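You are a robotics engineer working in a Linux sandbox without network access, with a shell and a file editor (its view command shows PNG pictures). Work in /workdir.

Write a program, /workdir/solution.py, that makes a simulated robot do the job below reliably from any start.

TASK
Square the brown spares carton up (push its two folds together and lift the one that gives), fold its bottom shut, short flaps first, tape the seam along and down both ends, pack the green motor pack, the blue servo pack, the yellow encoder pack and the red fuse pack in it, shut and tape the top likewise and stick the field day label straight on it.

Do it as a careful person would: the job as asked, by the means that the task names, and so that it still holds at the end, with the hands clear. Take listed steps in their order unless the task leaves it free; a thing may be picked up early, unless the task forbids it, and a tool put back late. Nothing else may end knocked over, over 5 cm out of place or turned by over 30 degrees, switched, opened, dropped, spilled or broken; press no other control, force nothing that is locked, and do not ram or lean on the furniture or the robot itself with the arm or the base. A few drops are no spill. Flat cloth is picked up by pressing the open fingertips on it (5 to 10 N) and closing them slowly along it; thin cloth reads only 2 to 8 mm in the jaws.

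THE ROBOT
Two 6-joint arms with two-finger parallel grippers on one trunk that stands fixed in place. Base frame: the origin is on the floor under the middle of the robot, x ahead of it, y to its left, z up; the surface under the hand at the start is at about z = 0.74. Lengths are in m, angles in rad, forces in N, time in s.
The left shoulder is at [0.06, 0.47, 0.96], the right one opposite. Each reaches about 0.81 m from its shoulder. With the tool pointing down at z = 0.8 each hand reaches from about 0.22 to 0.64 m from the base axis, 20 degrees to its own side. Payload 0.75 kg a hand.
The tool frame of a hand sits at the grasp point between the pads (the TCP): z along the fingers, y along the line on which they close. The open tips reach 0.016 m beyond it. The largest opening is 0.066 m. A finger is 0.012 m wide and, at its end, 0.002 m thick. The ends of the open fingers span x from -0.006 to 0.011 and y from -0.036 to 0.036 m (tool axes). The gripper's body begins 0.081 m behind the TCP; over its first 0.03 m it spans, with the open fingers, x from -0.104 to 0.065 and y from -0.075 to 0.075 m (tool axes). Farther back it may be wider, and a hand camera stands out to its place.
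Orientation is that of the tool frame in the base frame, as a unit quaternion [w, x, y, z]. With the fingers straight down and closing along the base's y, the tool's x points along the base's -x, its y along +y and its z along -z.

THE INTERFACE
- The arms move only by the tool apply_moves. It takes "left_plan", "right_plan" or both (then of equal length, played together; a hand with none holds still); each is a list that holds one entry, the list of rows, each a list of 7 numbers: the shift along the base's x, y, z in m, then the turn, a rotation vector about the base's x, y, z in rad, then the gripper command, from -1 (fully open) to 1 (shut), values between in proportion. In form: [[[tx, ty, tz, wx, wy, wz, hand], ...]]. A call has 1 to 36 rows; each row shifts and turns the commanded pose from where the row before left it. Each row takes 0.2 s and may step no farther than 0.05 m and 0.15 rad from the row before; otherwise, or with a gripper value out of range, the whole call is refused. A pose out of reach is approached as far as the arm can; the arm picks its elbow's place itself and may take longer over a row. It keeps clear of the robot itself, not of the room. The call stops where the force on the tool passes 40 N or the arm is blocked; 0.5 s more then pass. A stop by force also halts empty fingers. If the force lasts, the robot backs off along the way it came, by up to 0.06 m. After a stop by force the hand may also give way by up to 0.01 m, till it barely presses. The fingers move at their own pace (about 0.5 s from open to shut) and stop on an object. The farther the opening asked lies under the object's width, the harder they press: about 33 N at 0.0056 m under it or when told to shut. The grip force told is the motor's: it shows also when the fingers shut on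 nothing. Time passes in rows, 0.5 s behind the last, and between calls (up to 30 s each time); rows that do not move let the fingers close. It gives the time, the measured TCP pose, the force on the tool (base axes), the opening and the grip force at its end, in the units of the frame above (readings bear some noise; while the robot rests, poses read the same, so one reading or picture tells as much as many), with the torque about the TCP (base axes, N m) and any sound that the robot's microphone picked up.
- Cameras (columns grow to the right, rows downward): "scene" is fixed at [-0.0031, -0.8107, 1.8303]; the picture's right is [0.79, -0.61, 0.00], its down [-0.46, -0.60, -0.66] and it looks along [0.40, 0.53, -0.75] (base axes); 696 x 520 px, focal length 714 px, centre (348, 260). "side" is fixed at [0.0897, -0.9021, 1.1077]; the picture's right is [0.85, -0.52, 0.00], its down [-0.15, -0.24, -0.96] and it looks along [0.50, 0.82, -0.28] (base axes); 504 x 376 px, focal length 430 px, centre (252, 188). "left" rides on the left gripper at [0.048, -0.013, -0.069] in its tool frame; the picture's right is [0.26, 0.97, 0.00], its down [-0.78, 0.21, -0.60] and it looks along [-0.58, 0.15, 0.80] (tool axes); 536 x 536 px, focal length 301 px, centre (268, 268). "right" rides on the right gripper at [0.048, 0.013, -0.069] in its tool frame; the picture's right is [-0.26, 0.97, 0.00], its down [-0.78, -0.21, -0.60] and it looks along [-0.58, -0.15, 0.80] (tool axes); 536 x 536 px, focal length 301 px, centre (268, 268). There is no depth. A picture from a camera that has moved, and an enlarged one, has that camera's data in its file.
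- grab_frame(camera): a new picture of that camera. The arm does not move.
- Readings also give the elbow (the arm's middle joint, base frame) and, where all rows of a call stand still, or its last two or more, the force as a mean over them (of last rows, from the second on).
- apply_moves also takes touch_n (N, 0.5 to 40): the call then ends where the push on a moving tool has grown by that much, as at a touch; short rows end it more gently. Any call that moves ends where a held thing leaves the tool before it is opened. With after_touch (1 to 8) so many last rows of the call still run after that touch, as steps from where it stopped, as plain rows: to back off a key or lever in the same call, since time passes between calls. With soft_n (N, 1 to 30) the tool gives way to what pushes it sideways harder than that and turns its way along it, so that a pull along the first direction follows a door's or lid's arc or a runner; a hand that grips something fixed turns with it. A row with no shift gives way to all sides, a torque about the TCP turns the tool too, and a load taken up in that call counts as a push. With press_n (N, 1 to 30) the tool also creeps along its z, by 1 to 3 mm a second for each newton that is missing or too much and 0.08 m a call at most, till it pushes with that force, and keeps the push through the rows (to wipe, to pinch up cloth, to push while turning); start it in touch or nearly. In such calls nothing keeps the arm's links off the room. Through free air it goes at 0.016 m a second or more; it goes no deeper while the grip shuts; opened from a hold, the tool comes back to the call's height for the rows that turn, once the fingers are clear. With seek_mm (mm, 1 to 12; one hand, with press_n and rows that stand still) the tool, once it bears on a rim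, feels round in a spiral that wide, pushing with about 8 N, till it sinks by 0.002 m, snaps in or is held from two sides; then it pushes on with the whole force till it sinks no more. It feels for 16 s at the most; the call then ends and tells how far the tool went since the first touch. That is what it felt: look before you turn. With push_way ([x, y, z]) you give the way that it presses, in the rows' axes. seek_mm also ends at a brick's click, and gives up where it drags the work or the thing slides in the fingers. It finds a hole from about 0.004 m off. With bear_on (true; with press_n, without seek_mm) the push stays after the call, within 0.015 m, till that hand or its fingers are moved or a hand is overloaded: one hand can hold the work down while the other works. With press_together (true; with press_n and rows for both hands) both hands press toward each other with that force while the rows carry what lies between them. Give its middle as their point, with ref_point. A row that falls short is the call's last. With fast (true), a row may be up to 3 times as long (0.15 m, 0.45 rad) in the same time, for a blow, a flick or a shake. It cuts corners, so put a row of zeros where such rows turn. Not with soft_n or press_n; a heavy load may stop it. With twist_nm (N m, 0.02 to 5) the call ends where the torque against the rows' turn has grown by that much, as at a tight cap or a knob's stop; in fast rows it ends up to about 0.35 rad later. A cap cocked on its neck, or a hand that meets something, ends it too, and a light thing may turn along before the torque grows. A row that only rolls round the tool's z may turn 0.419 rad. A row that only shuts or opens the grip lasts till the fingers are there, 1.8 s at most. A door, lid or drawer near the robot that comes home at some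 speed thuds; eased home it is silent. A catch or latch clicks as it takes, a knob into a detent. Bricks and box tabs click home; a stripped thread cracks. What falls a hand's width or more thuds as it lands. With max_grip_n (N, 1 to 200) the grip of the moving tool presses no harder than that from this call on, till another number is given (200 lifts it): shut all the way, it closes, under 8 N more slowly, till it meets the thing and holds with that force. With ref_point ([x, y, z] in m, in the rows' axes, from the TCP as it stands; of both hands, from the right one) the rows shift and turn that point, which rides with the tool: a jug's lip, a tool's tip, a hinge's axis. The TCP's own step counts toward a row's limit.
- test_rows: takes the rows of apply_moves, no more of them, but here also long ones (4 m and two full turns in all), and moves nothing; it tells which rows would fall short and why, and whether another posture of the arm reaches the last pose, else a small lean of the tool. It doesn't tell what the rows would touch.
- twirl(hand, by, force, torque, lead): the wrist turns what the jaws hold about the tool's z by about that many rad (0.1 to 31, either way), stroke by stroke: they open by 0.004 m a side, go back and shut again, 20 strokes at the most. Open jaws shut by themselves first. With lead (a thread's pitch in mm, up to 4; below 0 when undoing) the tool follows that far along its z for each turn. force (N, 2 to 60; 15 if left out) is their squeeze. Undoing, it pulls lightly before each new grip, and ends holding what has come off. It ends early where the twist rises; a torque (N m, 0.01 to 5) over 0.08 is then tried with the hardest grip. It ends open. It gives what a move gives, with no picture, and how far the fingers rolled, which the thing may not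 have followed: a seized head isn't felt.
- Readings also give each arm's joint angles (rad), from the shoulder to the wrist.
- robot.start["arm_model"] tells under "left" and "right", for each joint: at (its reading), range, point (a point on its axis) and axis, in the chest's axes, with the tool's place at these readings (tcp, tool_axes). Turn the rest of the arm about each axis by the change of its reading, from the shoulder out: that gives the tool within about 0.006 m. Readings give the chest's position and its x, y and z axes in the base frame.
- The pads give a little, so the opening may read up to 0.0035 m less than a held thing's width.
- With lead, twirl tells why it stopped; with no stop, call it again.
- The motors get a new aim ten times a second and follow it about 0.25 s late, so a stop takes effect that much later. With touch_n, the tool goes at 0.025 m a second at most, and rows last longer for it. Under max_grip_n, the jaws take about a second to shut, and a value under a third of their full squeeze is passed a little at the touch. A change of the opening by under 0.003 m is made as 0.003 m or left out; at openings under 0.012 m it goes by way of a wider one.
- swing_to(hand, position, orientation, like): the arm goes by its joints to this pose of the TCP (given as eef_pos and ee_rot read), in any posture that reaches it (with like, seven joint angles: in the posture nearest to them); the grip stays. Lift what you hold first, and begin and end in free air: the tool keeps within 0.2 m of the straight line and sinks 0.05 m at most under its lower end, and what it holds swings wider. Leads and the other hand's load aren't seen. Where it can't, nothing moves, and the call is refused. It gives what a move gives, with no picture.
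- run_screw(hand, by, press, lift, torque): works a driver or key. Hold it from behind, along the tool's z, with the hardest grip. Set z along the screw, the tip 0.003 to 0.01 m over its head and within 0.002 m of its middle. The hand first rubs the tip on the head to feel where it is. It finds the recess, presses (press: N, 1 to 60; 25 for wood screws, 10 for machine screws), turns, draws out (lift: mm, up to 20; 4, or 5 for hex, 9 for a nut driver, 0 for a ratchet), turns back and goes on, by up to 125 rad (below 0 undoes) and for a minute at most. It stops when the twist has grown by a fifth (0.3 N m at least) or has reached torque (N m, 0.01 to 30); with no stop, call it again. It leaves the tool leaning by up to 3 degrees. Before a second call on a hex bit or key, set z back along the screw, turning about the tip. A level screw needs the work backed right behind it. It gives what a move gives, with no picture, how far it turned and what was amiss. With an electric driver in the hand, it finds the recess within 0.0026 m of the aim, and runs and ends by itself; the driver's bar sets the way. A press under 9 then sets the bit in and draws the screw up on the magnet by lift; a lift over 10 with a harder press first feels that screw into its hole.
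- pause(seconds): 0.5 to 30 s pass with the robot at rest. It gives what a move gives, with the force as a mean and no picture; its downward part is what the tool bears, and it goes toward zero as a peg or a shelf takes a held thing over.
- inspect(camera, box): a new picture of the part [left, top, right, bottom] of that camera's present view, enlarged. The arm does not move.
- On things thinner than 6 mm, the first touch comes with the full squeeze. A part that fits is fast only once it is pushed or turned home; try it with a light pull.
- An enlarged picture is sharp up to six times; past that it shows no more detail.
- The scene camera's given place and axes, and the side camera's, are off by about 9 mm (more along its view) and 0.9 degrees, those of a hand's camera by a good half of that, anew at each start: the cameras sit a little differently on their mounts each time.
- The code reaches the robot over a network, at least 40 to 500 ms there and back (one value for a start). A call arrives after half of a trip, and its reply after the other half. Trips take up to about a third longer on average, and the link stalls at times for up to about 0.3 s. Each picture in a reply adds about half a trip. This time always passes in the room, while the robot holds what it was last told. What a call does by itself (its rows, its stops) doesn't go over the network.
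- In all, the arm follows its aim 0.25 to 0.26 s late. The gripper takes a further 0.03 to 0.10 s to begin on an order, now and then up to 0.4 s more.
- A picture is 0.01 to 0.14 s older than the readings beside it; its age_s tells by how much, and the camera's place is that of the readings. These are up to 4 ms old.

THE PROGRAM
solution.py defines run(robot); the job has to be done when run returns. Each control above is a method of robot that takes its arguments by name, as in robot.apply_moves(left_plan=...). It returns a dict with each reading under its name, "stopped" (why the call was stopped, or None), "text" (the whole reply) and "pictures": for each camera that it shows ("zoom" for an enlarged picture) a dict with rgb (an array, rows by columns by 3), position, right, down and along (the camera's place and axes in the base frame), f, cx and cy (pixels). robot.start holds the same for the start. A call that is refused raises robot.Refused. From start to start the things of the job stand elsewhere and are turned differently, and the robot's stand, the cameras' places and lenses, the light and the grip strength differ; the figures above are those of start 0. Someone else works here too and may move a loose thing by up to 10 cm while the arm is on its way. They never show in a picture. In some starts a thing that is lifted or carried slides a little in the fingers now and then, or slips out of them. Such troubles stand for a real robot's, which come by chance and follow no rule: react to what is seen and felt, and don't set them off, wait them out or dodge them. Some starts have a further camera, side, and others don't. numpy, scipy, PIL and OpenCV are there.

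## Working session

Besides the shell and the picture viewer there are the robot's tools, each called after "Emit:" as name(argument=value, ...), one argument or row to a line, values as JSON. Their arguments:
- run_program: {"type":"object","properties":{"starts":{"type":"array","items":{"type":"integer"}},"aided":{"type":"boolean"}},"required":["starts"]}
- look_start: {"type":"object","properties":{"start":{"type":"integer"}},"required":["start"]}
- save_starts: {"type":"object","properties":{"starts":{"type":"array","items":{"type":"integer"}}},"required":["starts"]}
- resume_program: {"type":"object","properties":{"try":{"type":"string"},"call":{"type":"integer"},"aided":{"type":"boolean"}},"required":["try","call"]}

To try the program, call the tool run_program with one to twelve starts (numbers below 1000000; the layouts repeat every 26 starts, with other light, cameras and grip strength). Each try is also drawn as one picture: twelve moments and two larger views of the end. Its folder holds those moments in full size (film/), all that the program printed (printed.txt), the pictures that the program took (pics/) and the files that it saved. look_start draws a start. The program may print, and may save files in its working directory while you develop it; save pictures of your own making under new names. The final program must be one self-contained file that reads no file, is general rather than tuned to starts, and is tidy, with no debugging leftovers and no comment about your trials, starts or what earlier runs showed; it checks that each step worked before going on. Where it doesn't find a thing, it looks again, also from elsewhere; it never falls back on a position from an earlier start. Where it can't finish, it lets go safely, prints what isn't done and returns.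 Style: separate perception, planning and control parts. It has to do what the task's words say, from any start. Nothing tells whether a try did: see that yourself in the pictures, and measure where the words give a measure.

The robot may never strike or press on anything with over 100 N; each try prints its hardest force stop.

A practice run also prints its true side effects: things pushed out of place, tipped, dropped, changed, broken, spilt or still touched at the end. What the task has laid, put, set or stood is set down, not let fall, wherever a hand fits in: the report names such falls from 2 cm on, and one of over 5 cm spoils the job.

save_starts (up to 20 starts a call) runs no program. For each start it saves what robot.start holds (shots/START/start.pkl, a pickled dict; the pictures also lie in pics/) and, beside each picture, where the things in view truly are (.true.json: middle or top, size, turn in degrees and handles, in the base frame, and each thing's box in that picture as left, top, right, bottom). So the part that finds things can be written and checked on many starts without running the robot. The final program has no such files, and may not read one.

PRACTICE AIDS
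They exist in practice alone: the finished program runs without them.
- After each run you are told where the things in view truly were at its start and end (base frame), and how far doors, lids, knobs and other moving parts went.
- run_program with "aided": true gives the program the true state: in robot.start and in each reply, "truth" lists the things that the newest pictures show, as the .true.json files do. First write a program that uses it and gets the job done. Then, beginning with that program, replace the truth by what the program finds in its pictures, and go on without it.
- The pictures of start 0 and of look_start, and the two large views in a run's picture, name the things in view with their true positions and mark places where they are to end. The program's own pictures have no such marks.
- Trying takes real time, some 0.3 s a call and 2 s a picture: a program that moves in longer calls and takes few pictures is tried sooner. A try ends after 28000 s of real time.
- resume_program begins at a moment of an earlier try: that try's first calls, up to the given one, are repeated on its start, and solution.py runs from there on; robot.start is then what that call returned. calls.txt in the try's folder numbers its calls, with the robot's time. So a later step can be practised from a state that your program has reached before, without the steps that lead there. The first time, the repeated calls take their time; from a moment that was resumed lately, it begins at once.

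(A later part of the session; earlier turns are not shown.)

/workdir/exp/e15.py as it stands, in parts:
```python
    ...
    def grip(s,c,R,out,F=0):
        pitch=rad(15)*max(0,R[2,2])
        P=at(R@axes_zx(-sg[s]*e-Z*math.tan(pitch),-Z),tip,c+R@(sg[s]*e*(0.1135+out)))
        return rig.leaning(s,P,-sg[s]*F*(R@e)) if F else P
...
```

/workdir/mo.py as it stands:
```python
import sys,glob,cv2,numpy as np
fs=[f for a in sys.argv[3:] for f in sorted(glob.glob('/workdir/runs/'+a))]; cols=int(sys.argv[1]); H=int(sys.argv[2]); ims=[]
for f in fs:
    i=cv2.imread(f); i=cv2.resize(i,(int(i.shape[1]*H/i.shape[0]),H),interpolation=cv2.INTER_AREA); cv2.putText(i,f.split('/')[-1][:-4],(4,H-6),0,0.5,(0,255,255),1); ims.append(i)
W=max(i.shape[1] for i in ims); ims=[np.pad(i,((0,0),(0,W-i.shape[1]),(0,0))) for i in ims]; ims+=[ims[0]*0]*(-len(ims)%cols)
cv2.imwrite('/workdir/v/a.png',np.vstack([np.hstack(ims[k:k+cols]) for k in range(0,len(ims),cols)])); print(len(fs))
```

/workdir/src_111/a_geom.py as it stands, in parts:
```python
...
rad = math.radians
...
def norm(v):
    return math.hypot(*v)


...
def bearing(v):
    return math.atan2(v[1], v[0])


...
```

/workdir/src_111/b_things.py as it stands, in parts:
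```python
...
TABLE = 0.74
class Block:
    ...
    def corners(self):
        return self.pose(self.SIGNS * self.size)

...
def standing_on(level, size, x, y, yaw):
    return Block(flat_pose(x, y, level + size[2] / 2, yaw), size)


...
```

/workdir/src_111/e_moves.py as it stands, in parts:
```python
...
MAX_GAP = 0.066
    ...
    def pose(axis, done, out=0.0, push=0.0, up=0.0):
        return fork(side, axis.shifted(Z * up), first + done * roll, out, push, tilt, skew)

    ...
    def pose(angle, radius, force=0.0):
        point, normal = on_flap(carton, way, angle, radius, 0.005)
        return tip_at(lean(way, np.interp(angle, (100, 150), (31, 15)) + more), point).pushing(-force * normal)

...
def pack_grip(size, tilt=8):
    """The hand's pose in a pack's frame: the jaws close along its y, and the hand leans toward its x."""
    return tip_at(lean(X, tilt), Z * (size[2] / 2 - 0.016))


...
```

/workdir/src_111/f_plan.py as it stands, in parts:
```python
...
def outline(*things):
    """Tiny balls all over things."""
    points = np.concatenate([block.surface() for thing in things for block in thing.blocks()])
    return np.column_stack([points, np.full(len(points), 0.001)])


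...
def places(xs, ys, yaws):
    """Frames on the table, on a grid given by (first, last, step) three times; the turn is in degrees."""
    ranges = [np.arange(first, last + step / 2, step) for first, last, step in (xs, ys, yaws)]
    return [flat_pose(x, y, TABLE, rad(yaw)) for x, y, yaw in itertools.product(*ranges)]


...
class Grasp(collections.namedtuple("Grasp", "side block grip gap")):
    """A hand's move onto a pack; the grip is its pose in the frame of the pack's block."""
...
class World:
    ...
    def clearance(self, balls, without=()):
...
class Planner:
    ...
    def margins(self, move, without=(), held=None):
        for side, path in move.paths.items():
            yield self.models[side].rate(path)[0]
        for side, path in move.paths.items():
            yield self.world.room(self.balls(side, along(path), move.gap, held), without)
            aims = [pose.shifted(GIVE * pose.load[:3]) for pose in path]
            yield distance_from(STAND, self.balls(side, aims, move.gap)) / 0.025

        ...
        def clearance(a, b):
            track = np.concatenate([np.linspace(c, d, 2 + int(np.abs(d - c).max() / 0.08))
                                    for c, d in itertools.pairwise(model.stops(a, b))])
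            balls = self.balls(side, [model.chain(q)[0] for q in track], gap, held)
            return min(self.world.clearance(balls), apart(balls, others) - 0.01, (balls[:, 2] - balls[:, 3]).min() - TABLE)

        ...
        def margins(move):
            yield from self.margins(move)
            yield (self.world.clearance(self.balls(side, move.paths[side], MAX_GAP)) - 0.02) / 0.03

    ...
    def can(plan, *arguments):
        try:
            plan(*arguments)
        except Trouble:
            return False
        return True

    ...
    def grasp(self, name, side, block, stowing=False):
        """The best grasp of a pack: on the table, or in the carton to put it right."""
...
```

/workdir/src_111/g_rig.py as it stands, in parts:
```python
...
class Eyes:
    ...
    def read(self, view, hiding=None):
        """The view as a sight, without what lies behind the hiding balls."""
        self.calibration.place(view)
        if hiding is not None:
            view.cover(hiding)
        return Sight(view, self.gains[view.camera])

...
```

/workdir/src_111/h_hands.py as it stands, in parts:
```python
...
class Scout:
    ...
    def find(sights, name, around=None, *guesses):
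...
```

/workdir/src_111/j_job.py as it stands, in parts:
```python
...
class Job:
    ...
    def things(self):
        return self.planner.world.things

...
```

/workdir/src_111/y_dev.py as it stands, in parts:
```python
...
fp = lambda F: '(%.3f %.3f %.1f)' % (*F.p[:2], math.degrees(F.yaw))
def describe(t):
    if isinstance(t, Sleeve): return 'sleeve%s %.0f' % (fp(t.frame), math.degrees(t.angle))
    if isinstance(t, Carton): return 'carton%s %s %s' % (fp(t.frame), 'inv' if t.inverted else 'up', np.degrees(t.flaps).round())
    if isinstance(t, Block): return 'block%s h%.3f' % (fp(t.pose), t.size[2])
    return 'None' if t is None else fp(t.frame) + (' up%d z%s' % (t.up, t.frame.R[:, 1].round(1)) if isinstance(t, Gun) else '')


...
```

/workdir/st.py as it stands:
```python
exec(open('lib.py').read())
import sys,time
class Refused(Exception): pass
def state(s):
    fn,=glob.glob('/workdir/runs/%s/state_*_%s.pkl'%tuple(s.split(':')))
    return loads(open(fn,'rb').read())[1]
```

```bash
cd /workdir; awk '/STEP 2/{f=1} f' runs/111_start72/log.txt | grep -E "^#|raise_walls|push|STOP|top_fold" | head -60 | cut -c1-220
```

```text
# STEP 2 squaring the carton up 143
# find_sleeve  sleeve(0.381 -0.146 -86.7) 2 0.1s TRUE in [0.339, -0.149, 0.818] y-87.0 tNone bb=0 bw=178 fb=0 ft=0 lb=0 lt=0 lw=2 rb=0 rw=2
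155 apply [('l', 3), ('r', 3)] t=227.4 attempt/square/raise_walls |l p[ 0.379 -0.003  0.769] e[4 1 2] f[-1  0  2] g0 |r p[ 0.4   -0.438  0.767] e[ 0 -1  0] f[-2  0  2] g0
156 apply [('l', 3), ('r', 3)] t=228.6 attempt/square/raise_walls |l p[ 0.378 -0.002  0.752] e[3 2 0] f[-3  3  3] g0 |r p[ 0.399 -0.439  0.751] e[-1 -1 -1] f[-3  1  3] g0
157 apply [('l', 1)] t=229.3 attempt/square/raise_walls |l p[ 0.378 -0.002  0.752] e[ 2  2 -4] f[ 1 -1 -3] g0
158 apply [('l', 2), ('r', 2)] t=230.3 square/raise_walls/reach |l p[ 0.374 -0.021  0.756] e[-3 -1  2] f[-2  3  2] g0 |r p[ 0.399 -0.43   0.758] e[-1  0  1] f[ 3 -1 -2] g0
159 apply [('l', 1)] t=231.1 raise_walls/reach/settle |l p[ 0.38  -0.018  0.757] e[3 2 3] f[-3  3  2] g0
160 apply [('l', 1)] t=231.9 raise_walls/reach/settle |l p[ 0.376 -0.02   0.752] e[ 0 -1 -2] f[-3  4  2] g0
161 apply [('r', 4)] t=233.2 attempt/square/raise_walls |r p[ 0.398 -0.413  0.758] e[-1 -5  1] f[ 2 -5  0] g0
162 apply [('l', 1), ('r', 1)] t=234.0 square/raise_walls/push |l p[ 0.381 -0.019  0.754] e[5 0 0] f[ 2  2 -2] g0 |r p[ 0.399 -0.414  0.759] e[ 0 -2  2] f[-3 -3  1] g0
163 apply [('l', 25), ('r', 25)] t=239.8 square/raise_walls/push |l p[ 0.39  -0.012  0.752] e[13  7 -2] f[ 1 10  4] g0 |r p[ 0.396 -0.383  0.834] e[-2  7  5] f[-1 -8  0] g0
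164 apply [('l', 18), ('r', 18)] t=244.0 square/raise_walls/push |l p[ 0.39  -0.013  0.751] e[13  7 -2] f[1 4 6] g0 |r p[ 0.393 -0.258  0.908] e[3 1 3] f[-2 -6  4] g0
165 apply [('r', 4)] t=245.3 square/raise_walls/press_top_fold |r p[ 0.393 -0.261  0.907] e[ 3 -2  1] f[ 4  0 18] g0
166 apply [('l', 8)] t=247.5 attempt/square/raise_walls |l p[0.368 0.123 0.891] e[ 0 -1 -1] f[ 3 -2 -1] g0
167 apply [('r', 11)] t=250.3 attempt/square/raise_walls |r p[ 0.39  -0.164  0.864] e[  6 -10   1] f[ -4 -11  16] g0
168 pause {'seconds': 8} t=258.9 square/raise_walls/pause |l p[0.367 0.124 0.892] e[-2  0  0] f[ 2  0 -2] g0 |r p[ 0.391 -0.163  0.865] e[ 7 -9  2] f[-4 -9 15] g0
169 apply [('r', 12)] t=261.9 attempt/square/raise_walls |r p[ 0.388 -0.231  0.907] e[-1  2  0] f[3 1 0] g0
170 apply [('r', 4)] t=263.2 square/raise_walls/leave_top_fold |r p[ 0.391 -0.263  0.937] e[1 1 2] f[ 0  0 -3] g0
171 apply [('r', 1)] t=264.2 raise_walls/leave_top_fold/set_jaws |r p[ 0.392 -0.263  0.938] e[1 1 2] f[ 0  0 -3] g16
172 apply [('r', 5)] t=265.8 square/raise_walls/leave_top_fold |r p[ 0.392 -0.263  0.987] e[2 0 2] f[ 1  1 -2] g16
# find_sleeve  sleeve(0.389 -0.133 -99.2) 80 0.1s TRUE in [0.348, -0.127, 0.818] y-99.0 tNone bb=0 bt=-1 bw=98 lb=0 lt=4 lw=81 rb=0 rt=0 rw=81
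# TROUBLE the carton doesn't stay square
# find_sleeve  sleeve(0.390 -0.135 -98.6) 81 0.1s TRUE in [0.348, -0.127, 0.818] y-99.0 tNone bb=0 bt=-1 bw=98 lb=0 lt=4 lw=81 rb=0 rt=0 rw=81
194 apply [('l', 3), ('r', 3)] t=287.4 attempt/square/raise_walls |l p[0.413 0.006 0.769] e[-1  1  2] f[-3  3  1] g0 |r p[ 0.347 -0.424  0.768] e[-2  1  1] f[-2  0  1] g0
195 apply [('l', 3), ('r', 3)] t=288.6 attempt/square/raise_walls |l p[0.414 0.005 0.752] e[ 0  0 -1] f[-4  5  4] g0 |r p[ 0.348 -0.425  0.751] e[-1 -1 -1] f[-7 -1 11] g0
196 apply [('l', 1)] t=289.4 attempt/square/raise_walls |l p[0.414 0.003 0.755] e[ 0 -2 -1] f[-1 -1 -2] g0
197 apply [('l', 21), ('r', 21)] t=294.2 square/raise_walls/reach |l p[ 0.414 -0.011  0.755] e[3 0 1] f[-2  3  1] g0 |r p[ 0.368 -0.289  0.905] e[-1 -1  1] f[ 1  0 -2] g0
198 apply [('l', 1), ('r', 1)] t=295.0 raise_walls/reach/settle |l p[ 0.41  -0.012  0.753] e[-1 -1 -1] f[ 4 -2  0] g0 |r p[ 0.369 -0.288  0.903] e[ 0  0 -2] f[-2 -1  0] g0
199 apply [('l', 2), ('r', 2)] t=295.9 square/raise_walls/push |l p[ 0.405 -0.016  0.754] e[-6 -6  1] f[ 0  1 -3] g0 |r p[ 0.372 -0.266  0.906] e[0 7 1] f[-3 -2  1] g0
200 apply [('l', 3), ('r', 3)] t=297.1 square/raise_walls/push |l p[ 0.412 -0.013  0.755] e[ 0 -3  2] f[ 0  3 -2] g0 |r p[ 0.376 -0.248  0.907] e[1 2 0] f[-4 -4  1] g0
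201 apply [('r', 4)] t=298.5 square/raise_walls/press_top_fold |r p[ 0.377 -0.248  0.905] e[ 2  2 -1] f[ 2  0 15] g0
202 apply [('l', 8)] t=300.7 attempt/square/raise_walls |l p[0.436 0.135 0.888] e[ 3  3 -3] f[ 4 -3 -2] g0
203 apply [('r', 11)] t=303.5 attempt/square/raise_walls |r p[ 0.395 -0.158  0.864] e[  4 -10   1] f[-15 -20  24] g0
204 pause {'seconds': 8} t=312.1 square/raise_walls/pause |l p[0.434 0.136 0.89 ] e[ 1  4 -2] f[ 2 -2 -2] g0 |r p[ 0.396 -0.155  0.865] e[ 5 -8  1] f[ -9 -13  21] g0
205 apply [('r', 12)] t=315.2 attempt/square/raise_walls |r p[ 0.38  -0.222  0.906] e[ 1  3 -1] f[ 3  1 -1] g0
206 apply [('r', 4)] t=316.6 square/raise_walls/leave_top_fold |r p[ 0.376 -0.255  0.932] e[ 2  0 -4] f[ 3  1 -1] g0
207 apply [('r', 1)] t=317.5 raise_walls/leave_top_fold/set_jaws |r p[ 0.376 -0.255  0.933] e[ 1  0 -3] f[ 3  2 -1] g16
208 apply [('r', 5)] t=319.1 square/raise_walls/leave_top_fold |r p[ 0.376 -0.256  0.986] e[ 2 -1  0] f[ 1  0 -3] g16
# find_sleeve  sleeve(0.421 -0.167 -124.3) 78 0.1s TRUE in [0.386, -0.139, 0.818] y-124.0 tNone bb=0 bt=-1 bw=100 fb=0 lb=0 lw=79 rb=0 rt=0 rw=79
# TROUBLE the carton doesn't stay square
# find_sleeve  sleeve(0.421 -0.165 -124.5) 78 0.1s TRUE in [0.386, -0.139, 0.818] y-124.0 tNone bb=0 bt=-1 bw=100 fb=0 lb=0 lw=79 rb=0 rt=0 rw=79
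# TROUBLE a move of the left arm is out of reach
# find_sleeve  sleeve(0.422 -0.164 -125.0) 78 0.1s TRUE in [0.386, -0.139, 0.818] y-124.0 tNone bb=0 bt=-1 bw=100 fb=0 lb=0 lw=79 rb=0 rt=0 rw=79
# TROUBLE a move of the left arm is out of reach
# find_sleeve  sleeve(0.421 -0.164 -124.5) 78 0.1s TRUE in [0.386, -0.139, 0.818] y-124.0 tNone bb=0 bt=-1 bw=100 fb=0 lb=0 lw=79 rb=0 rt=0 rw=79
# TROUBLE a move of the left arm is out of reach
# find_sleeve  sleeve(0.421 -0.166 -125.1) 79 0.1s TRUE in [0.386, -0.139, 0.818] y-124.0 tNone bb=0 bt=-1 bw=100 fb=0 lb=0 lw=79 rb=0 rt=0 rw=79
# TROUBLE a move of the left arm is out of reach
# find_sleeve  sleeve(0.421 -0.166 -124.8) 78 0.1s TRUE in [0.386, -0.139, 0.818] y-124.0 tNone bb=0 bt=-1 bw=100 fb=0 lb=0 lw=79 rb=0 rt=0 rw=79
# TROUBLE a move of the left arm is out of reach
```

```bash
cd /workdir; cat > t73.py <<'E'
import glob,re
for d in sorted(glob.glob('runs/1[01]*_start*')):
    try: L=open(d+'/log.txt').read()
    except: continue
    if 'STEP 2' not in L: continue
    seg=L[L.find('STEP 2'):L.find('STEP 3') if 'STEP 3' in L else None]
    out=[]
    for l in seg.split('\n'):
        m=re.match(r'# find_sleeve  sleeve\((\S+) (\S+) (\S+)\) (\d+)',l)
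        if m: out.append('[%s %s %.0f|%s]'%(m[1][1:4],m[2][:5],float(m[3]),m[4]))
        elif 'TROUBLE' in l: out.append('BLK' if 'blocked' in l else l[14:26])
        elif l[:1].isdigit() and 'pause' in l: out.append(re.findall(r'\|r p.*',l)[0].split(' e')[1].replace('  ',' ')[:-3])
    o=[x for i,x in enumerate(out) if i==0 or x[:1]!='[' or out[i-1][:1]!='[' or 'f' in out[i-1]]
    print(d[5:8],d.split('start')[1],' '.join(o)[:170])
E
python3 t73.py | tail -42
```

```text
102 18 [.41 -0.08 -97|2] fold doesn't [.39 -0.10 -92|2] fold doesn't [.39 -0.10 -92|2] [.40 -0.10 -92|91]
102 19 [.41 -0.10 -90|2] fold doesn't [.42 -0.09 -91|2] fold doesn't [.41 -0.09 -90|2] [.42 -0.09 -90|91]
102 20 [.37 -0.14 -86|2] [.36 -0.13 -107|91]
102 21 [.41 -0.16 -81|3] [.41 -0.16 -82|92]
102 22 [.41 -0.16 -82|2] fold doesn't [.41 -0.17 -79|2] fold doesn't [.41 -0.18 -77|2] [.42 -0.18 -79|94]
102 23 [.40 -0.06 -76|4] [.40 -0.06 -75|92]
102 24 [.38 -0.06 -82|2] [.39 -0.07 -82|93]
102 25 [.44 -0.06 -78|2] [.44 -0.06 -79|94]
102 34 [.40 -0.21 -61|2] [.40 -0.21 -61|93]
104 27 [.47 -0.12 -87|2] [.47 -0.11 -88|95]
104 29 [.40 -0.20 -78|2] fold doesn't [.40 -0.17 -82|2] fold doesn't [.41 -0.16 -84|2] [.43 -0.20 -102|80] carton doesn [.43 -0.20 -103|80] ve of the le [.43 -0.21 -102|80] ve o
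104 31 [.40 -0.18 -90|3] fold doesn't [.41 -0.17 -92|4] fold doesn't [.42 -0.15 -95|4] fold doesn't [.43 -0.14 -96|3] fold doesn't [.43 -0.12 -98|4] fold doesn't
104 42 [.42 -0.07 -63|2] fold doesn't [.42 -0.07 -62|2] fold doesn't [.41 -0.05 -62|2] [.41 -0.05 -63|93]
104 44 [.40 -0.08 -97|2] fold doesn't [.41 -0.07 -100|2] fold doesn't [.42 -0.06 -102|5] [.43 0.067 -106|20] carton doesn [.43 0.062 -106|22] [.43 0.066 -107|25] carton doesn [.
104 47 [.41 -0.16 -80|3] fold doesn't [.41 -0.13 -83|2] fold doesn't [.41 -0.10 -87|2] [.42 -0.10 -88|94]
104 49 [.39 -0.06 -73|2] [.40 -0.06 -73|93]
104 51 [.43 -0.06 -73|2] [.43 -0.06 -73|94]
108 29 [.40 -0.20 -77|2] fold doesn't [.40 -0.17 -81|2] [.39 -0.17 -83|93]
108 31 [.43 -0.16 -93|4] fold doesn't [.43 -0.13 -97|4] [.44 -0.12 -98|93]
108 44 [.40 -0.09 -96|2] fold doesn't [.40 -0.06 -101|2] [.41 -0.05 -101|91]
108 47 [.41 -0.16 -80|2] [.41 -0.16 -82|94]
109 52 [.39 -0.15 -84|2] [.39 -0.14 -84|93]
109 53 [.43 -0.12 -88|2] fold doesn't [.44 -0.11 -89|2] [.44 -0.10 -90|94]
109 54 [.40 -0.06 -75|2] BLK [.42 -0.05 -81|3] BLK [.43 -0.05 -83|3] fold doesn't [.41 -0.05 -84|3] [.41 -0.04 -85|92]
109 55 [.40 -0.20 -78|2] [.40 -0.19 -79|92]
109 56 [.40 -0.20 -77|2] [.40 -0.20 -77|93]
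109 57 [.40 -0.18 -90|3] [.41 -0.17 -90|92]
109 59 [.39 -0.14 -100|2] [.39 -0.13 -101|92]
109 60 [.40 -0.21 -60|2] BLK ve of the ri [.40 -0.21 -62|2] BLK [.40 -0.21 -63|2] [.34 -0.21 -93|92]
109 61 [.38 -0.17 -77|4] fold doesn't [.40 -0.21 -80|4] [.33 -0.27 -63|53] carton doesn [.24 -0.42 -4|78] ve of the le [.31 -0.48 -20|74] ve of the le [.33 -0.46 -14|78] ve of t
111 55 [.40 -0.20 -78|2] [.40 -0.19 -80|93]
111 62 [.38 -0.11 -82|3] [.38 -0.10 -82|92]
111 63 [.37 -0.14 -101|2] [.38 -0.13 -102|90]
111 64 [.40 -0.10 -97|2] [.41 -0.10 -98|91]
111 65 [.38 -0.12 -82|2] [.38 -0.12 -82|94]
111 66 [.42 -0.16 -86|3] [.42 -0.15 -86|92]
111 67 [.40 -0.08 -92|3] [.41 -0.08 -92|93]
111 68 [.42 -0.07 -63|2] BLK [.42 -0.07 -64|2] fingers slid [.42 -0.08 -62|2] BLK [.41 -0.08 -63|2] BLK [.41 -0.08 -64|2] fingers slid [.41 -0.09 -62|2] ped in row 5 [.41 -0.09 
111 69 [.41 -0.14 -81|3] [.41 -0.14 -81|92]
111 70 [.36 -0.08 -97|15] [.39 -0.07 -98|94]
111 71 [.43 -0.10 -90|2] [.43 -0.09 -91|88]
111 72 [.38 -0.14 -87|2] [.38 -0.13 -99|80] carton doesn [.39 -0.13 -99|81] [.42 -0.16 -124|78] carton doesn [.42 -0.16 -124|78] ve of the le [.42 -0.16 -125|78] ve of the le [.
```

```bash
cd /workdir; awk '/STEP 8/{f=1} f' runs/111_start64/log.txt | grep -E "^#" | grep -v levels | cut -c1-200 | head -70; ls runs/111_start64/s_*
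```

```text
# STEP 8 packing the green pack 447
# find_pack green block(0.361 0.438 -5.1) h0.040 0.4s 
# find_pack green block(0.344 0.057 -100.8) h0.040 0.2s 
# find_pack green block(0.344 0.058 -101.0) h0.040 0.2s 
# find_carton  carton(0.406 -0.133 35.3) up [  0.   0. -54. -52.] 0.1s TRUE in [0.402, -0.128, 0.748] y-56.0 tNone bb=90 bt=-49 bw=92 ft=-50 lb=90 lt=39 lw=87 rt=0 rw=87
# find_pack green block(0.433 -0.115 123.6) h0.040 0.3s 
# STEP 9 packing the blue pack 486
# find_pack blue block(0.447 0.338 -18.5) h0.034 0.2s 
# find_pack blue block(0.322 0.078 -101.7) h0.034 0.2s 
# find_pack blue block(0.321 0.076 78.7) h0.034 0.2s 
# find_carton  carton(0.407 -0.131 35.3) up [  0.   0. -54. -52.] 0.1s TRUE in [0.403, -0.127, 0.748] y-56.0 tNone bb=90 bt=-49 bw=92 ft=-50 lb=89 lt=39 lw=87 rt=0 rw=87
# find_pack blue block(0.376 -0.149 -54.6) h0.034 0.5s 
# STEP 10 packing the yellow pack 526
# find_pack yellow block(0.345 0.280 -79.0) h0.038 0.2s 
# find_pack yellow block(0.322 0.075 78.5) h0.038 0.2s 
# find_pack yellow block(0.321 0.074 79.1) h0.038 0.2s 
# find_carton  carton(0.407 -0.131 35.0) up [  0.   0. -54. -52.] 0.1s TRUE in [0.402, -0.126, 0.748] y-56.0 tNone bb=90 bt=-49 bw=92 ft=-50 lb=89 lt=39 lw=87 rt=0 rw=87
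# find_pack yellow block(0.384 -0.149 34.5) h0.038 0.7s 
# STEP 11 packing the red pack 568
# find_pack red block(0.482 0.440 175.9) h0.024 0.2s 
# find_pack red block(0.320 0.060 77.0) h0.024 0.2s 
# find_pack red block(0.321 0.059 77.6) h0.024 0.2s 
# TROUBLE the jaws missed the red pack
# TROUBLE a move of the right arm is out of reach
# find_pack red block(0.393 0.066 76.3) h0.024 0.2s 
# TROUBLE a move of the right arm is out of reach
# find_pack red block(0.393 0.066 77.7) h0.024 0.2s 
# find_pack red block(0.323 0.059 76.8) h0.024 0.2s 
# find_pack red block(0.322 0.059 76.6) h0.024 0.2s 
# find_carton  carton(0.406 -0.131 35.0) up [  0.   0. -54. -52.] 0.1s TRUE in [0.402, -0.126, 0.748] y-56.0 tNone bb=90 bt=-49 bw=92 ft=-50 lb=89 lt=39 lw=87 rt=0 rw=87
# find_pack red block(0.442 -0.113 -146.4) h0.024 1.0s 
# STEP 12 folding its top shut 644
# find_carton  carton(0.408 -0.131 34.4) up [  0.   0. -54. -52.] 0.1s TRUE in [0.402, -0.126, 0.748] y-56.0 tNone bb=90 bt=-49 bw=92 ft=-50 lb=89 lt=39 lw=87 rt=0 rw=87
# find_carton  carton(0.362 -0.066 32.6) up [ 42.   4. -54. -52.] 0.3s TRUE in [0.355, -0.06, 0.748] y-58.0 tNone bt=-49 bw=92 fb=90 ft=-50 lb=89 lt=41 lw=87 rt=1 rw=87
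# TROUBLE a short flap doesn't stay down
# find_carton  carton(0.361 -0.067 32.6) up [ 42.   4. -54. -52.] 0.1s TRUE in [0.355, -0.06, 0.748] y-58.0 tNone bb=90 bt=-49 bw=92 ft=-50 lb=89 lt=41 lw=87 rt=1 rw=87
# find_carton  carton(0.361 -0.065 32.6) up [ 42.   4. -54. -52.] 0.1s TRUE in [0.355, -0.06, 0.748] y-58.0 tNone bb=90 bt=-49 bw=92 ft=-50 lb=89 lt=41 lw=87 rt=1 rw=87
# find_carton  carton(0.413 -0.143 33.0) up [ 42.   4. -54. -52.] 0.1s TRUE in [0.406, -0.136, 0.748] y-57.0 tNone bb=90 bt=-49 bw=92 ft=-50 lb=89 lt=41 lw=87 rt=1 rw=87
# find_carton  carton(0.369 -0.079 31.3) up [ 76.   4. -54. -52.] 0.3s TRUE in [0.362, -0.073, 0.748] y-60.0 tNone bt=-49 bw=92 fb=90 ft=-50 lb=89 lt=44 lw=87 rt=1 rw=87
# TROUBLE a short flap doesn't stay down
# find_carton  carton(0.368 -0.079 31.0) up [ 76.   4. -54. -52.] 0.1s TRUE in [0.362, -0.073, 0.748] y-60.0 tNone bb=90 bt=-49 bw=92 ft=-50 lb=89 lt=44 lw=87 rt=1 rw=87
# find_carton  carton(0.368 -0.079 31.0) up [ 76.   4. -54. -52.] 0.1s TRUE in [0.362, -0.073, 0.748] y-60.0 tNone bb=90 bt=-49 bw=92 ft=-50 lb=89 lt=44 lw=87 rt=1 rw=87
# find_carton  carton(0.407 -0.144 33.6) up [ 76.   4. -54. -52.] 0.1s TRUE in [0.401, -0.138, 0.748] y-57.0 tNone bb=90 bt=-49 bw=92 ft=-50 lb=89 lt=44 lw=87 rt=1 rw=87
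# find_carton  carton(0.362 -0.078 31.6) up [ 76.   4. -54. -52.] 0.4s TRUE in [0.356, -0.072, 0.748] y-59.0 tNone bt=-49 bw=92 fb=90 ft=-50 lb=89 lt=45 lw=87 rt=1 rw=87
# TROUBLE a short flap doesn't stay down
# find_carton  carton(0.361 -0.078 31.6) up [ 76.   4. -54. -52.] 0.1s TRUE in [0.356, -0.072, 0.748] y-59.0 tNone bb=90 bt=-49 bw=92 ft=-50 lb=89 lt=45 lw=87 rt=1 rw=87
# find_carton  carton(0.362 -0.078 31.6) up [ 76.   4. -54. -52.] 0.1s TRUE in [0.356, -0.072, 0.748] y-59.0 tNone bb=90 bt=-49 bw=92 ft=-50 lb=89 lt=45 lw=87 rt=1 rw=87
# find_carton  carton(0.406 -0.146 33.6) up [ 76.   4. -54. -52.] 0.1s TRUE in [0.399, -0.141, 0.748] y-57.0 tNone bb=90 bt=-49 bw=92 ft=-50 lb=89 lt=44 lw=87 rt=1 rw=87
# find_carton  carton(0.361 -0.082 31.8) up [ 72.   4. -54. -52.] 0.3s TRUE in [0.355, -0.076, 0.748] y-59.0 tNone bt=-49 bw=92 fb=90 ft=-50 lb=89 lt=46 lw=87 rt=1 rw=87
# TROUBLE a short flap doesn't stay down
# find_carton  carton(0.362 -0.082 31.6) up [ 72.   4. -54. -52.] 0.1s TRUE in [0.355, -0.076, 0.748] y-59.0 tNone bb=90 bt=-49 bw=92 ft=-50 lb=89 lt=46 lw=87 rt=1 rw=87
# find_carton  carton(0.361 -0.082 31.6) up [ 72.   4. -54. -52.] 0.1s TRUE in [0.355, -0.076, 0.748] y-59.0 tNone bb=90 bt=-49 bw=92 ft=-50 lb=89 lt=46 lw=87 rt=1 rw=87
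# find_carton  carton(0.404 -0.147 33.7) up [ 72.   4. -54. -52.] 0.1s TRUE in [0.397, -0.142, 0.748] y-57.0 tNone bb=89 bt=-49 bw=92 ft=-50 lb=89 lt=46 lw=87 rt=1 rw=87
# find_carton  carton(0.358 -0.083 31.4) up [ 72.   4. -54. -52.] 0.3s TRUE in [0.353, -0.078, 0.748] y-59.0 tNone bt=-49 bw=92 fb=90 ft=-50 lb=89 lt=47 lw=87 rt=1 rw=87
# TROUBLE a short flap doesn't stay down
# find_carton  carton(0.359 -0.083 31.6) up [ 72.   4. -54. -52.] 0.1s TRUE in [0.353, -0.078, 0.748] y-59.0 tNone bb=89 bt=-49 bw=92 ft=-50 lb=89 lt=47 lw=87 rt=1 rw=87
# find_carton  carton(0.358 -0.083 31.6) up [ 72.   4. -54. -52.] 0.1s TRUE in [0.353, -0.078, 0.748] y-59.0 tNone bb=89 bt=-49 bw=92 ft=-50 lb=89 lt=47 lw=87 rt=1 rw=87
# find_carton  carton(0.400 -0.150 33.9) up [ 72.   4. -54. -52.] 0.1s TRUE in [0.394, -0.144, 0.748] y-57.0 tNone bb=89 bt=-49 bw=92 ft=-50 lb=89 lt=47 lw=87 rt=1 rw=87
# find_carton  carton(0.357 -0.086 32.3) up [ 74.   4. -54. -52.] 0.3s TRUE in [0.351, -0.081, 0.748] y-59.0 tNone bt=-49 bw=92 fb=89 ft=-50 lb=89 lt=50 lw=87 rt=1 rw=87
# TROUBLE a short flap doesn't stay down
# find_carton  carton(0.357 -0.087 32.1) up [ 74.   4. -54. -52.] 0.1s TRUE in [0.351, -0.081, 0.748] y-59.0 tNone bb=89 bt=-49 bw=92 ft=-50 lb=89 lt=50 lw=87 rt=1 rw=87
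# find_carton  carton(0.357 -0.088 32.1) up [ 74.   4. -54. -52.] 0.1s TRUE in [0.351, -0.081, 0.748] y-59.0 tNone bb=89 bt=-49 bw=92 ft=-50 lb=89 lt=50 lw=87 rt=1 rw=87
# find_carton  carton(0.401 -0.152 33.6) up [ 74.   4. -54. -52.] 0.1s TRUE in [0.393, -0.146, 0.748] y-57.0 tNone bb=89 bt=-49 bw=92 ft=-50 lb=89 lt=50 lw=87 rt=1 rw=87
# find_carton  carton(0.357 -0.091 32.1) up [ 72.   4. -54. -52.] 0.4s TRUE in [0.351, -0.085, 0.748] y-59.0 tNone bt=-48 bw=92 fb=89 ft=-50 lb=89 lt=51 lw=87 rt=1 rw=87
# TROUBLE a short flap doesn't stay down
runs/111_start64/s_1014_c.png
runs/111_start64/s_1015_fail.png
runs/111_start64/s_1046_c.png
runs/111_start64/s_1081_c.png
runs/111_start64/s_1082_fail.png
runs/111_start64/s_194_c.png
runs/111_start64/s_223_c.png
runs/111_start64/s_261_c.png
runs/111_start64/s_289_c.png
runs/111_start64/s_316_c.png
runs/111_start64/s_380_end.png
runs/111_start64/s_382_end.png
runs/111_start64/s_408_c.png
runs/111_start64/s_447_c.png
runs/111_start64/s_597_fail.png
runs/111_start64/s_603_fail.png
runs/111_start64/s_684_c.png
runs/111_start64/s_685_fail.png
runs/111_start64/s_715_c.png
runs/111_start64/s_750_c.png
runs/111_start64/s_751_fail.png
runs/111_start64/s_781_c.png
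runs/111_start64/s_816_c.png
runs/111_start64/s_817_fail.png
runs/111_start64/s_847_c.png
runs/111_start64/s_882_c.png
runs/111_start64/s_883_fail.png
runs/111_start64/s_913_c.png
runs/111_start64/s_948_c.png
runs/111_start64/s_949_fail.png
runs/111_start64/s_979_c.png
```

```bash
cd /workdir; awk '/STEP 6/{f=1} /STEP 8/{f=0} f' runs/111_start64/log.txt | grep -E "^#" | cut -c1-200; for d in runs/1[01]*_start*; do [ -f $d/log.txt ] && awk '/STEP 7/{f=1} /STEP 8/{f=0} f' $d/log.txt | grep find_carton | head -1 | grep -oE "[lr]t=-?[0-9]+" | tr '\n' ' ' | sed "s|^|$d |" ; done | tr -s ' ' | sed 's/runs/\n/g' | tr -d '\n' ; echo; awk '/STEP 8/{f=1} f' runs/111_start71/log.txt | grep -E "^#" | grep -v levels | cut -c1-130 | head -50; ls runs/111_start71/state_08*
```

```text
# STEP 6 turning it over 382
# find_carton  carton(0.410 -0.133 34.0) up [0. 0. 0. 0.] 0.1s TRUE in [0.405, -0.127, 0.748] y-56.0 tNone bb=90 bt=0 bw=92 ft=0 lb=90 lt=39 lw=87 rt=0 rw=87
# STEP 7 opening its top wide 408
# find_carton  carton(0.411 -0.131 34.6) up [0. 0. 0. 0.] 0.1s TRUE in [0.405, -0.127, 0.748] y-56.0 tNone bb=90 bt=0 bw=92 ft=0 lb=90 lt=39 lw=87 rt=0 rw=87
# find_carton  carton(0.410 -0.133 33.4) up [0. 0. 0. 0.] 0.1s TRUE in [0.405, -0.127, 0.748] y-56.0 tNone bb=90 bt=0 bw=92 ft=0 lb=90 lt=39 lw=87 rt=0 rw=87
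# find_carton  carton(0.406 -0.136 35.0) up [  0.   0. -54. -52.] 0.4s TRUE in [0.4, -0.131, 0.748] y-55.0 tNone bb=90 bt=-49 bw=92 ft=-50 lb=90 lt=39 lw=87 rt=0 rw=87
/102_start20 lt=1 rt=0 /102_start21 lt=0 rt=0 /102_start22 lt=0 rt=0 /102_start24 lt=0 rt=0 /102_start25 lt=0 rt=0 /102_start34 lt=0 rt=0 /104_start27 lt=0 rt=0 /104_start42 lt=0 rt=0 /104_start49 lt=11 rt=1 /109_start52 lt=11 rt=0 /109_start53 lt=1 rt=0 /109_start54 lt=0 rt=0 /109_start56 lt=0 rt=0 /109_start57 lt=1 rt=0 /109_start59 lt=0 rt=0 /109_start60 lt=0 rt=0 /111_start62 lt=1 rt=1 /111_start63 lt=0 /111_start64 lt=39 rt=0 /111_start65 lt=0 /111_start66 lt=11 rt=1 /111_start67 lt=11 rt=0 /111_start69 lt=0 /111_start70 lt=0 rt=0 /111_start71 lt=0 rt=0 
# STEP 8 packing the green pack 440
# find_pack blue block(0.562 0.197 -74.0) h0.034 0.2s 
# find_pack blue block(0.566 0.197 -27.9) h0.034 0.3s 
# find_pack blue block(0.565 0.196 -28.2) h0.034 0.2s 
# find_pack blue block(0.563 0.199 152.0) h0.034 0.2s 
# find_pack blue block(0.564 0.199 -28.0) h0.034 0.2s 
# TROUBLE stopped in row 5 (left hand): the held thing left the tool; the commanded pose is now the measured one
# find_pack blue block(0.560 0.201 -30.0) h0.034 0.2s 
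# find_pack blue block(0.563 0.199 -28.8) h0.034 0.2s 
# find_pack blue block(0.562 0.199 151.5) h0.034 0.2s 
# find_pack blue block(0.564 0.199 151.2) h0.034 0.2s 
# find_pack blue block(0.564 0.199 -28.7) h0.034 0.2s 
# find_pack blue block(0.564 0.201 -28.8) h0.034 0.2s 
# find_pack green block(0.544 0.464 178.8) h0.040 0.4s 
# find_pack green block(0.544 0.464 -1.6) h0.040 0.4s 
# find_pack blue block(0.564 0.201 -28.8) h0.034 0.2s 
# find_pack blue block(0.562 0.196 152.5) h0.034 0.2s 
# find_pack blue block(0.562 0.195 -28.1) h0.034 0.2s 
# find_pack blue block(0.561 0.199 -28.4) h0.034 0.2s 
# find_pack blue block(0.562 0.199 -28.7) h0.034 0.2s 
# find_pack blue block(0.564 0.201 -29.0) h0.034 0.2s 
# find_pack green block(0.545 0.465 -1.6) h0.040 0.4s 
# find_pack green block(0.549 0.463 -1.7) h0.040 0.2s 
# find_pack blue block(0.564 0.202 -29.0) h0.034 0.2s 
# find_pack blue block(0.563 0.199 152.0) h0.034 0.2s 
# find_pack blue block(0.564 0.199 151.7) h0.034 0.2s 
# find_pack blue block(0.563 0.201 -28.1) h0.034 0.2s 
# find_pack blue block(0.563 0.200 -28.0) h0.034 0.2s 
# find_pack blue block(0.563 0.202 -28.4) h0.034 0.2s 
# find_pack green block(0.548 0.462 178.2) h0.040 0.3s 
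# find_pack green block(0.552 0.461 177.8) h0.040 0.3s 
# find_pack blue block(0.562 0.202 -28.4) h0.034 0.2s 
# find_pack blue block(0.564 0.195 -29.5) h0.034 0.2s 
# find_pack blue block(0.564 0.195 -29.3) h0.034 0.2s 
# find_pack blue block(0.562 0.198 -28.5) h0.034 0.2s 
# find_pack blue block(0.563 0.198 -28.5) h0.034 0.2s 
# find_pack blue block(0.564 0.199 -28.4) h0.034 0.2s 
# find_pack green block(0.551 0.462 178.1) h0.040 0.2s 
# find_pack green block(0.553 0.461 178.0) h0.040 0.3s 
# find_pack blue block(0.563 0.199 -29.0) h0.034 0.2s 
# find_pack blue block(0.563 0.199 -27.6) h0.034 0.2s 
# find_pack blue block(0.563 0.199 -27.4) h0.034 0.2s 
# find_pack blue block(0.559 0.198 151.7) h0.034 0.2s 
# find_pack blue block(0.559 0.199 -28.4) h0.034 0.2s 
# find_pack blue block(0.564 0.198 -29.2) h0.034 0.2s 
# find_pack green block(0.553 0.461 178.0) h0.040 0.3s 
# find_pack green block(0.556 0.459 178.2) h0.040 0.3s 
# find_pack blue block(0.563 0.198 -29.0) h0.034 0.2s 
# find_pack blue block(0.564 0.200 151.7) h0.034 0.2s 
# find_pack blue block(0.564 0.200 -28.9) h0.034 0.2s 
runs/111_start71/state_08_440.pkl
runs/111_start71/state_08_455.pkl
runs/111_start71/state_08_473.pkl
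runs/111_start71/state_08_487.pkl
runs/111_start71/state_08_506.pkl
runs/111_start71/state_08_523.pkl
runs/111_start71/state_08_541.pkl
runs/111_start71/state_08_563.pkl
runs/111_start71/state_08_581.pkl
runs/111_start71/state_08_598.pkl
runs/111_start71/state_08_616.pkl
runs/111_start71/state_08_636.pkl
runs/111_start71/state_08_653.pkl
runs/111_start71/state_08_670.pkl
runs/111_start71/state_08_688.pkl
runs/111_start71/state_08_708.pkl
runs/111_start71/state_08_727.pkl
runs/111_start71/state_08_747.pkl
runs/111_start71/state_08_765.pkl
runs/111_start71/state_08_785.pkl
runs/111_start71/state_08_804.pkl
runs/111_start71/state_08_822.pkl
runs/111_start71/state_08_840.pkl
runs/111_start71/state_08_860.pkl
runs/111_start71/state_08_877.pkl
runs/111_start71/state_08_894.pkl
runs/111_start71/state_08_912.pkl
```

```bash
cd /workdir; cat > t74.py <<'E'
exec(open('st.py').read())
J=state('111_start71:440'); P=J.planner; W=P.world
print({n:describe(t) for n,t in W.things.items()}, W.edge, fp(J.work))
name='green'
g=P.grasp(name,'left',W.things[name]); print('grasp',g.block.size,g.grip.p,g.grip.R.round(2),g.gap, g.block.pose.R.round(2))
sh=P.models['left'].shoulder
import collections
cnt=collections.Counter(); rows=[]
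for place in places((0.28,0.58,0.02),(-0.12,0.46,0.02),(0,0,1)):
  for aside in (0,45,-45,90,-90):
    b=standing_on(TABLE,g.block.size,*place.p[:2],bearing(sh-place.p)+rad(aside))
    m=[(b.corners()[:,0].min()-W.edge)/0.02,(W.clearance(outline(b),(name,))-0.01)/0.035,(0.64-norm((b.pose.p-P.models['right'].shoulder)[:2]))/0.04]
    if min(m)<-0.3: continue
    m.append(max(min(P.margins(Grasp('right',s,pack_grip(s.size),MAX_GAP),(name,))) for s in map(b.spun,range(4)) if s.size[1]<=s.size[0]))
    m.append(min(P.margins(g._replace(block=b),(name,))))
    m.append(P.can(P.grasp,name,'right',b,True))
    rows.append((min(m[:5]),fp(b.pose),np.round(m,2)))
for r in sorted(rows,key=lambda r:-r[0])[:14]: print(r)
E
python3 t74.py; python3 mo.py 1 420 "111_start71/s_44*_c.png"
```

```text
{'green': 'block(0.544 0.464 -1.5) h0.040', 'blue': 'block(0.563 0.196 106.2) h0.034', 'yellow': 'block(0.442 0.308 99.8) h0.038', 'red': 'block(0.403 0.419 -6.5) h0.024', 'carton': 'carton(0.421 -0.135 36.7) up [  0.   0. -56. -48.]', 'gun': '(0.542 -0.496 26.3) up1 z[-0.4  0.9  0. ]', 'feeder': '(0.368 -0.786 179.2)'} 0.33200000000000013 (0.430 -0.140 35.0)
grasp [0.096 0.042 0.04 ] [-0.    0.    0.02] [[ 0.99  0.   -0.14]
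 [ 0.   -1.   -0.  ]
 [-0.14  0.   -0.99]] 0.066 [[-1.   -0.03  0.  ]
 [ 0.03 -1.    0.  ]
 [ 0.    0.    1.  ]]
(np.float64(-0.0055817091446530576), '(0.360 0.060 81.2)', array([-0.01,  0.56,  0.78,  0.09,  0.13,  1.  ]))
(-0.14839012098178617, '(0.380 0.040 171.6)', array([-0.13,  0.05,  0.95, -0.15, -0.15,  1.  ]))
(-0.492013804765133, '(0.380 0.060 83.0)', array([ 1.06,  0.21,  0.53, -0.49, -0.47,  0.  ]))
(-0.5508522080517252, '(0.360 0.040 79.9)', array([-0.05,  0.12,  1.21, -0.55, -0.55,  0.  ]))
(-0.5880211386065599, '(0.380 0.060 -142.0)', array([-0.14,  0.98,  0.53, -0.59, -0.59,  0.  ]))
(-0.5880211386065637, '(0.380 0.060 38.0)', array([-0.14,  0.98,  0.53, -0.59, -0.23,  0.  ]))
(-0.9021324991222411, '(0.420 0.040 -140.1)', array([ 1.89, -0.21,  0.4 , -0.9 , -0.9 ,  0.  ]))
(-0.9871354435937814, '(0.400 0.040 -141.7)', array([ 0.87,  0.17,  0.68, -0.99, -0.99,  0.  ]))
(-0.9951058681445346, '(0.360 0.080 82.6)', array([ 0.05,  1.01,  0.34, -1.  ,  0.81,  1.  ]))
(-0.9977094876936783, '(0.400 0.060 -140.3)', array([ 0.88,  0.6 ,  0.26, -1.  , -0.66,  0.  ]))
(-0.9977094876936783, '(0.400 0.060 39.7)', array([ 0.88,  0.6 ,  0.26, -1.  , -0.91,  0.  ]))
(-0.9993135511525568, '(0.400 0.040 173.3)', array([ 0.89,  0.11,  0.68, -1.  , -0.76,  0.  ]))
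(-1.0047925241927207, '(0.380 0.080 -140.6)', array([-0.12,  1.41,  0.1 , -1.  ,  0.15,  1.  ]))
(-1.0047925241927207, '(0.380 0.080 39.4)', array([-0.12,  1.41,  0.1 , -1.  ,  0.36,  1.  ]))
1
```

View /workdir/v/a.png

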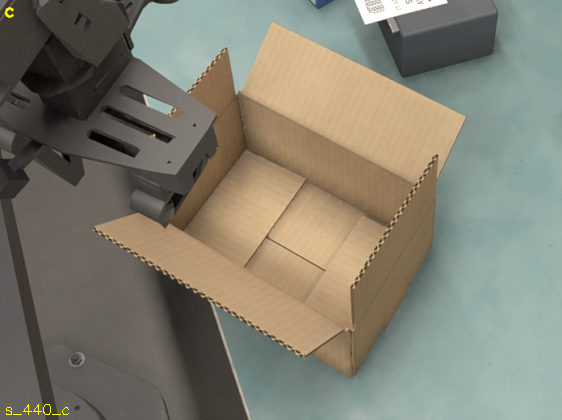

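```bash
cd /workdir; grep -E "TROUBLE|STEP" runs/111_start55/log.txt | cut -c1-100 | tr '\n' ';' | cut -c1-900; echo; ls runs/111_start55/s_*end* | tr '\n' ' '; echo; awk '/STEP 5/{f=1} f' runs/111_start55/log.txt | grep -E "roll|# met|run_tape" | grep -v "'l'" | head -34 | cut -c1-40,41-190 | sed 's/apply //; s/tape\/run_tape\///'; python3 mo.py 6 250 "111_start55/s_*_end.png"
```

```text
# STEP 0 finding the things 0;# STEP 1 making room 48;# TROUBLE the hand doesn't get down to the red pack;# TROUBLE stopped in row 3 (right hand): the held thing left the tool; the commanded pose is now the;# TROUBLE a move fell short;# STEP 2 squaring the carton up 208;# STEP 3 standing it bottom up 242;# STEP 4 folding its bottom shut 267;# STEP 5 taping its bottom 359;# TROUBLE stopped in row 6 (right hand): the held thing left the tool; the commanded pose is now the;# TROUBLE the tape doesn't run all along the seam and down both ends;# TROUBLE the tape doesn't run all along the seam and down both ends;# TROUBLE the tape doesn't run all along the seam and down both ends;# TROUBLE the tape doesn't run all along the seam and down both ends;# TROUBLE the tape doesn't run all along the seam and down both ends;# TROUBLE the tape doesn't run all along the seam and down both ends;

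runs/111_start55/s_530_end.png runs/111_start55/s_601_end.png runs/111_start55/s_603_end.png runs/111_start55/s_677_end.png runs/111_start55/s_679_end.png runs/111_start55/s_750_end.png runs/111_start55/s_752_end.png runs/111_start55/s_823_end.png runs/111_start55/s_825_end.png runs/111_start55/s_897_end.png runs/111_start55/s_899_end.png 
431 grab_ {'camera': 'left'} t=688.2 run_tape/sight_gun/view
432 grab_ {'camera': 'scene'} t=688.2 run_tape/sight_gun/view
436 [('r', 9)] t=696.6 reach |r p[ 0.453 -0.257  1.051] e[1 2 4] f[-1  0 -1] g22
437 [('r', 1)] t=697.6 run_tape/reach/settle |r p[ 0.452 -0.26   1.047] e[ 0 -1  0] f[ 0  0 -3] g22
438 [('r', 3)] t=698.9 g/meet/roll |r p[ 0.444 -0.243  1.049] e[1 1 2] f[-1 -6 -6] g23
439 [('r', 2)] t=700.0 g/meet/roll |r p[ 0.441 -0.239  1.049] e[ 1 -1  1] f[ 1 -7 -5] g23
# met carton(0.388 -0.158 30.1) inv [90. 90. 70. 70.] [ 0.6 -7.1 -5.1]
440 [('r', 32)] t=707.2 roll |r p[ 0.387 -0.15   1.097] e[ 1 -4 -8] f[-1 -3  2] g23 || heard: rip, rip
444 [('r', 30)] t=720.0 roll |r p[0.275 0.048 1.045] e[ 1  1 -5] f[ 0 -7  0] g23 || heard: rip, rip, rip, rip, rip
445 [('r', 19)] t=724.6 roll |r p[0.251 0.086 1.022] e[-1  0  8] f[ 0  1 -3] g22
446 [('r', 1)] t=725.8 settle |r p[0.252 0.085 1.011] e[ 1  0 -2] f[ 0 -4 -3] g22
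447 [('r', 2)] t=727.0 g/meet/roll |r p[0.26  0.076 1.003] e[  5  -3 -10] f[-2 10 -5] g23
448 [('r', 2)] t=728.1 g/meet/roll |r p[0.261 0.07  1.004] e[  2  -3 -10] f[-2 12 -5] g23
# met carton(0.393 -0.168 30.1) inv [90. 90. 70. 70.] [-1.7 12.2 -4.9]
449 [('r', 24)] t=733.6 roll |r p[0.295 0.009 1.033] e[-1 -1  4] f[-2 10 -2] g24
450 [('r', 5)] t=735.5 roll |r p[ 0.301 -0.006  1.043] e[-4  1  9] f[-4 10  1] g24
451 [('r', 5)] t=737.2 roll |r p[ 0.31  -0.021  1.051] e[-4  2 15] f[-3 11  4] g25
452 [('r', 17)] t=741.4 roll |r p[0.283 0.03  1.04 ] e[-1  0  5] f[-1 -6 -4] g24
454 [('r', 19)] t=748.3 roll |r p[ 0.442 -0.239  1.158] e[0 3 6] f[ 3  2 -2] g24 || heard: snap
488 grab_ {'camera': 'left'} t=809.9 run_tape/sight_gun/view
489 grab_ {'camera': 'scene'} t=809.9 run_tape/sight_gun/view
493 [('r', 9)] t=819.5 reach |r p[ 0.454 -0.263  1.057] e[2 1 6] f[ 0  0 -2] g22
494 [('r', 1)] t=820.4 run_tape/reach/settle |r p[ 0.451 -0.263  1.051] e[0 0 0] f[-1  0 -3] g22
495 [('r', 3)] t=821.9 g/meet/roll |r p[ 0.442 -0.245  1.049] e[ 0  3 -1] f[-1 -7 -6] g23
496 [('r', 2)] t=823.0 g/meet/roll |r p[ 0.438 -0.238  1.05 ] e[ 1  1 -1] f[ 0 -8 -5] g23
# met carton(0.388 -0.159 30.1) inv [90. 90. 70. 70.] [ 0.  -8.2 -4.7]
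497 [('r', 32)] t=830.1 roll |r p[ 0.382 -0.149  1.098] e[ -1  -3 -10] f[ 0 -4  2] g23 || heard: rip, rip
501 [('r', 30)] t=843.0 roll |r p[0.27  0.044 1.044] e[-2  0 -8] f[ 0 -7 -1] g23 || heard: rip, rip, rip, rip
502 [('r', 19)] t=847.6 roll |r p[0.249 0.083 1.021] e[-2  0  8] f[ 0  2 -2] g22
503 [('r', 1)] t=848.5 settle |r p[0.249 0.084 1.013] e[-1  1  1] f[ 0  2 -3] g22
504 [('r', 2)] t=849.7 g/meet/roll |r p[0.256 0.074 1.001] e[  2  -3 -11] f[-2 12 -5] g23
# met carton(0.392 -0.165 30.1) inv [90. 90. 70. 70.] [-1.7 12.5 -5.1]
505 [('r', 24)] t=855.2 roll |r p[0.289 0.011 1.033] e[-2 -1  3] f[-2 11 -2] g23 || heard: snap
506 [('r', 9)] t=857.8 roll |r p[0.278 0.033 1.042] e[ 0 -1  7] f[-1 -6 -5] g23
11
```

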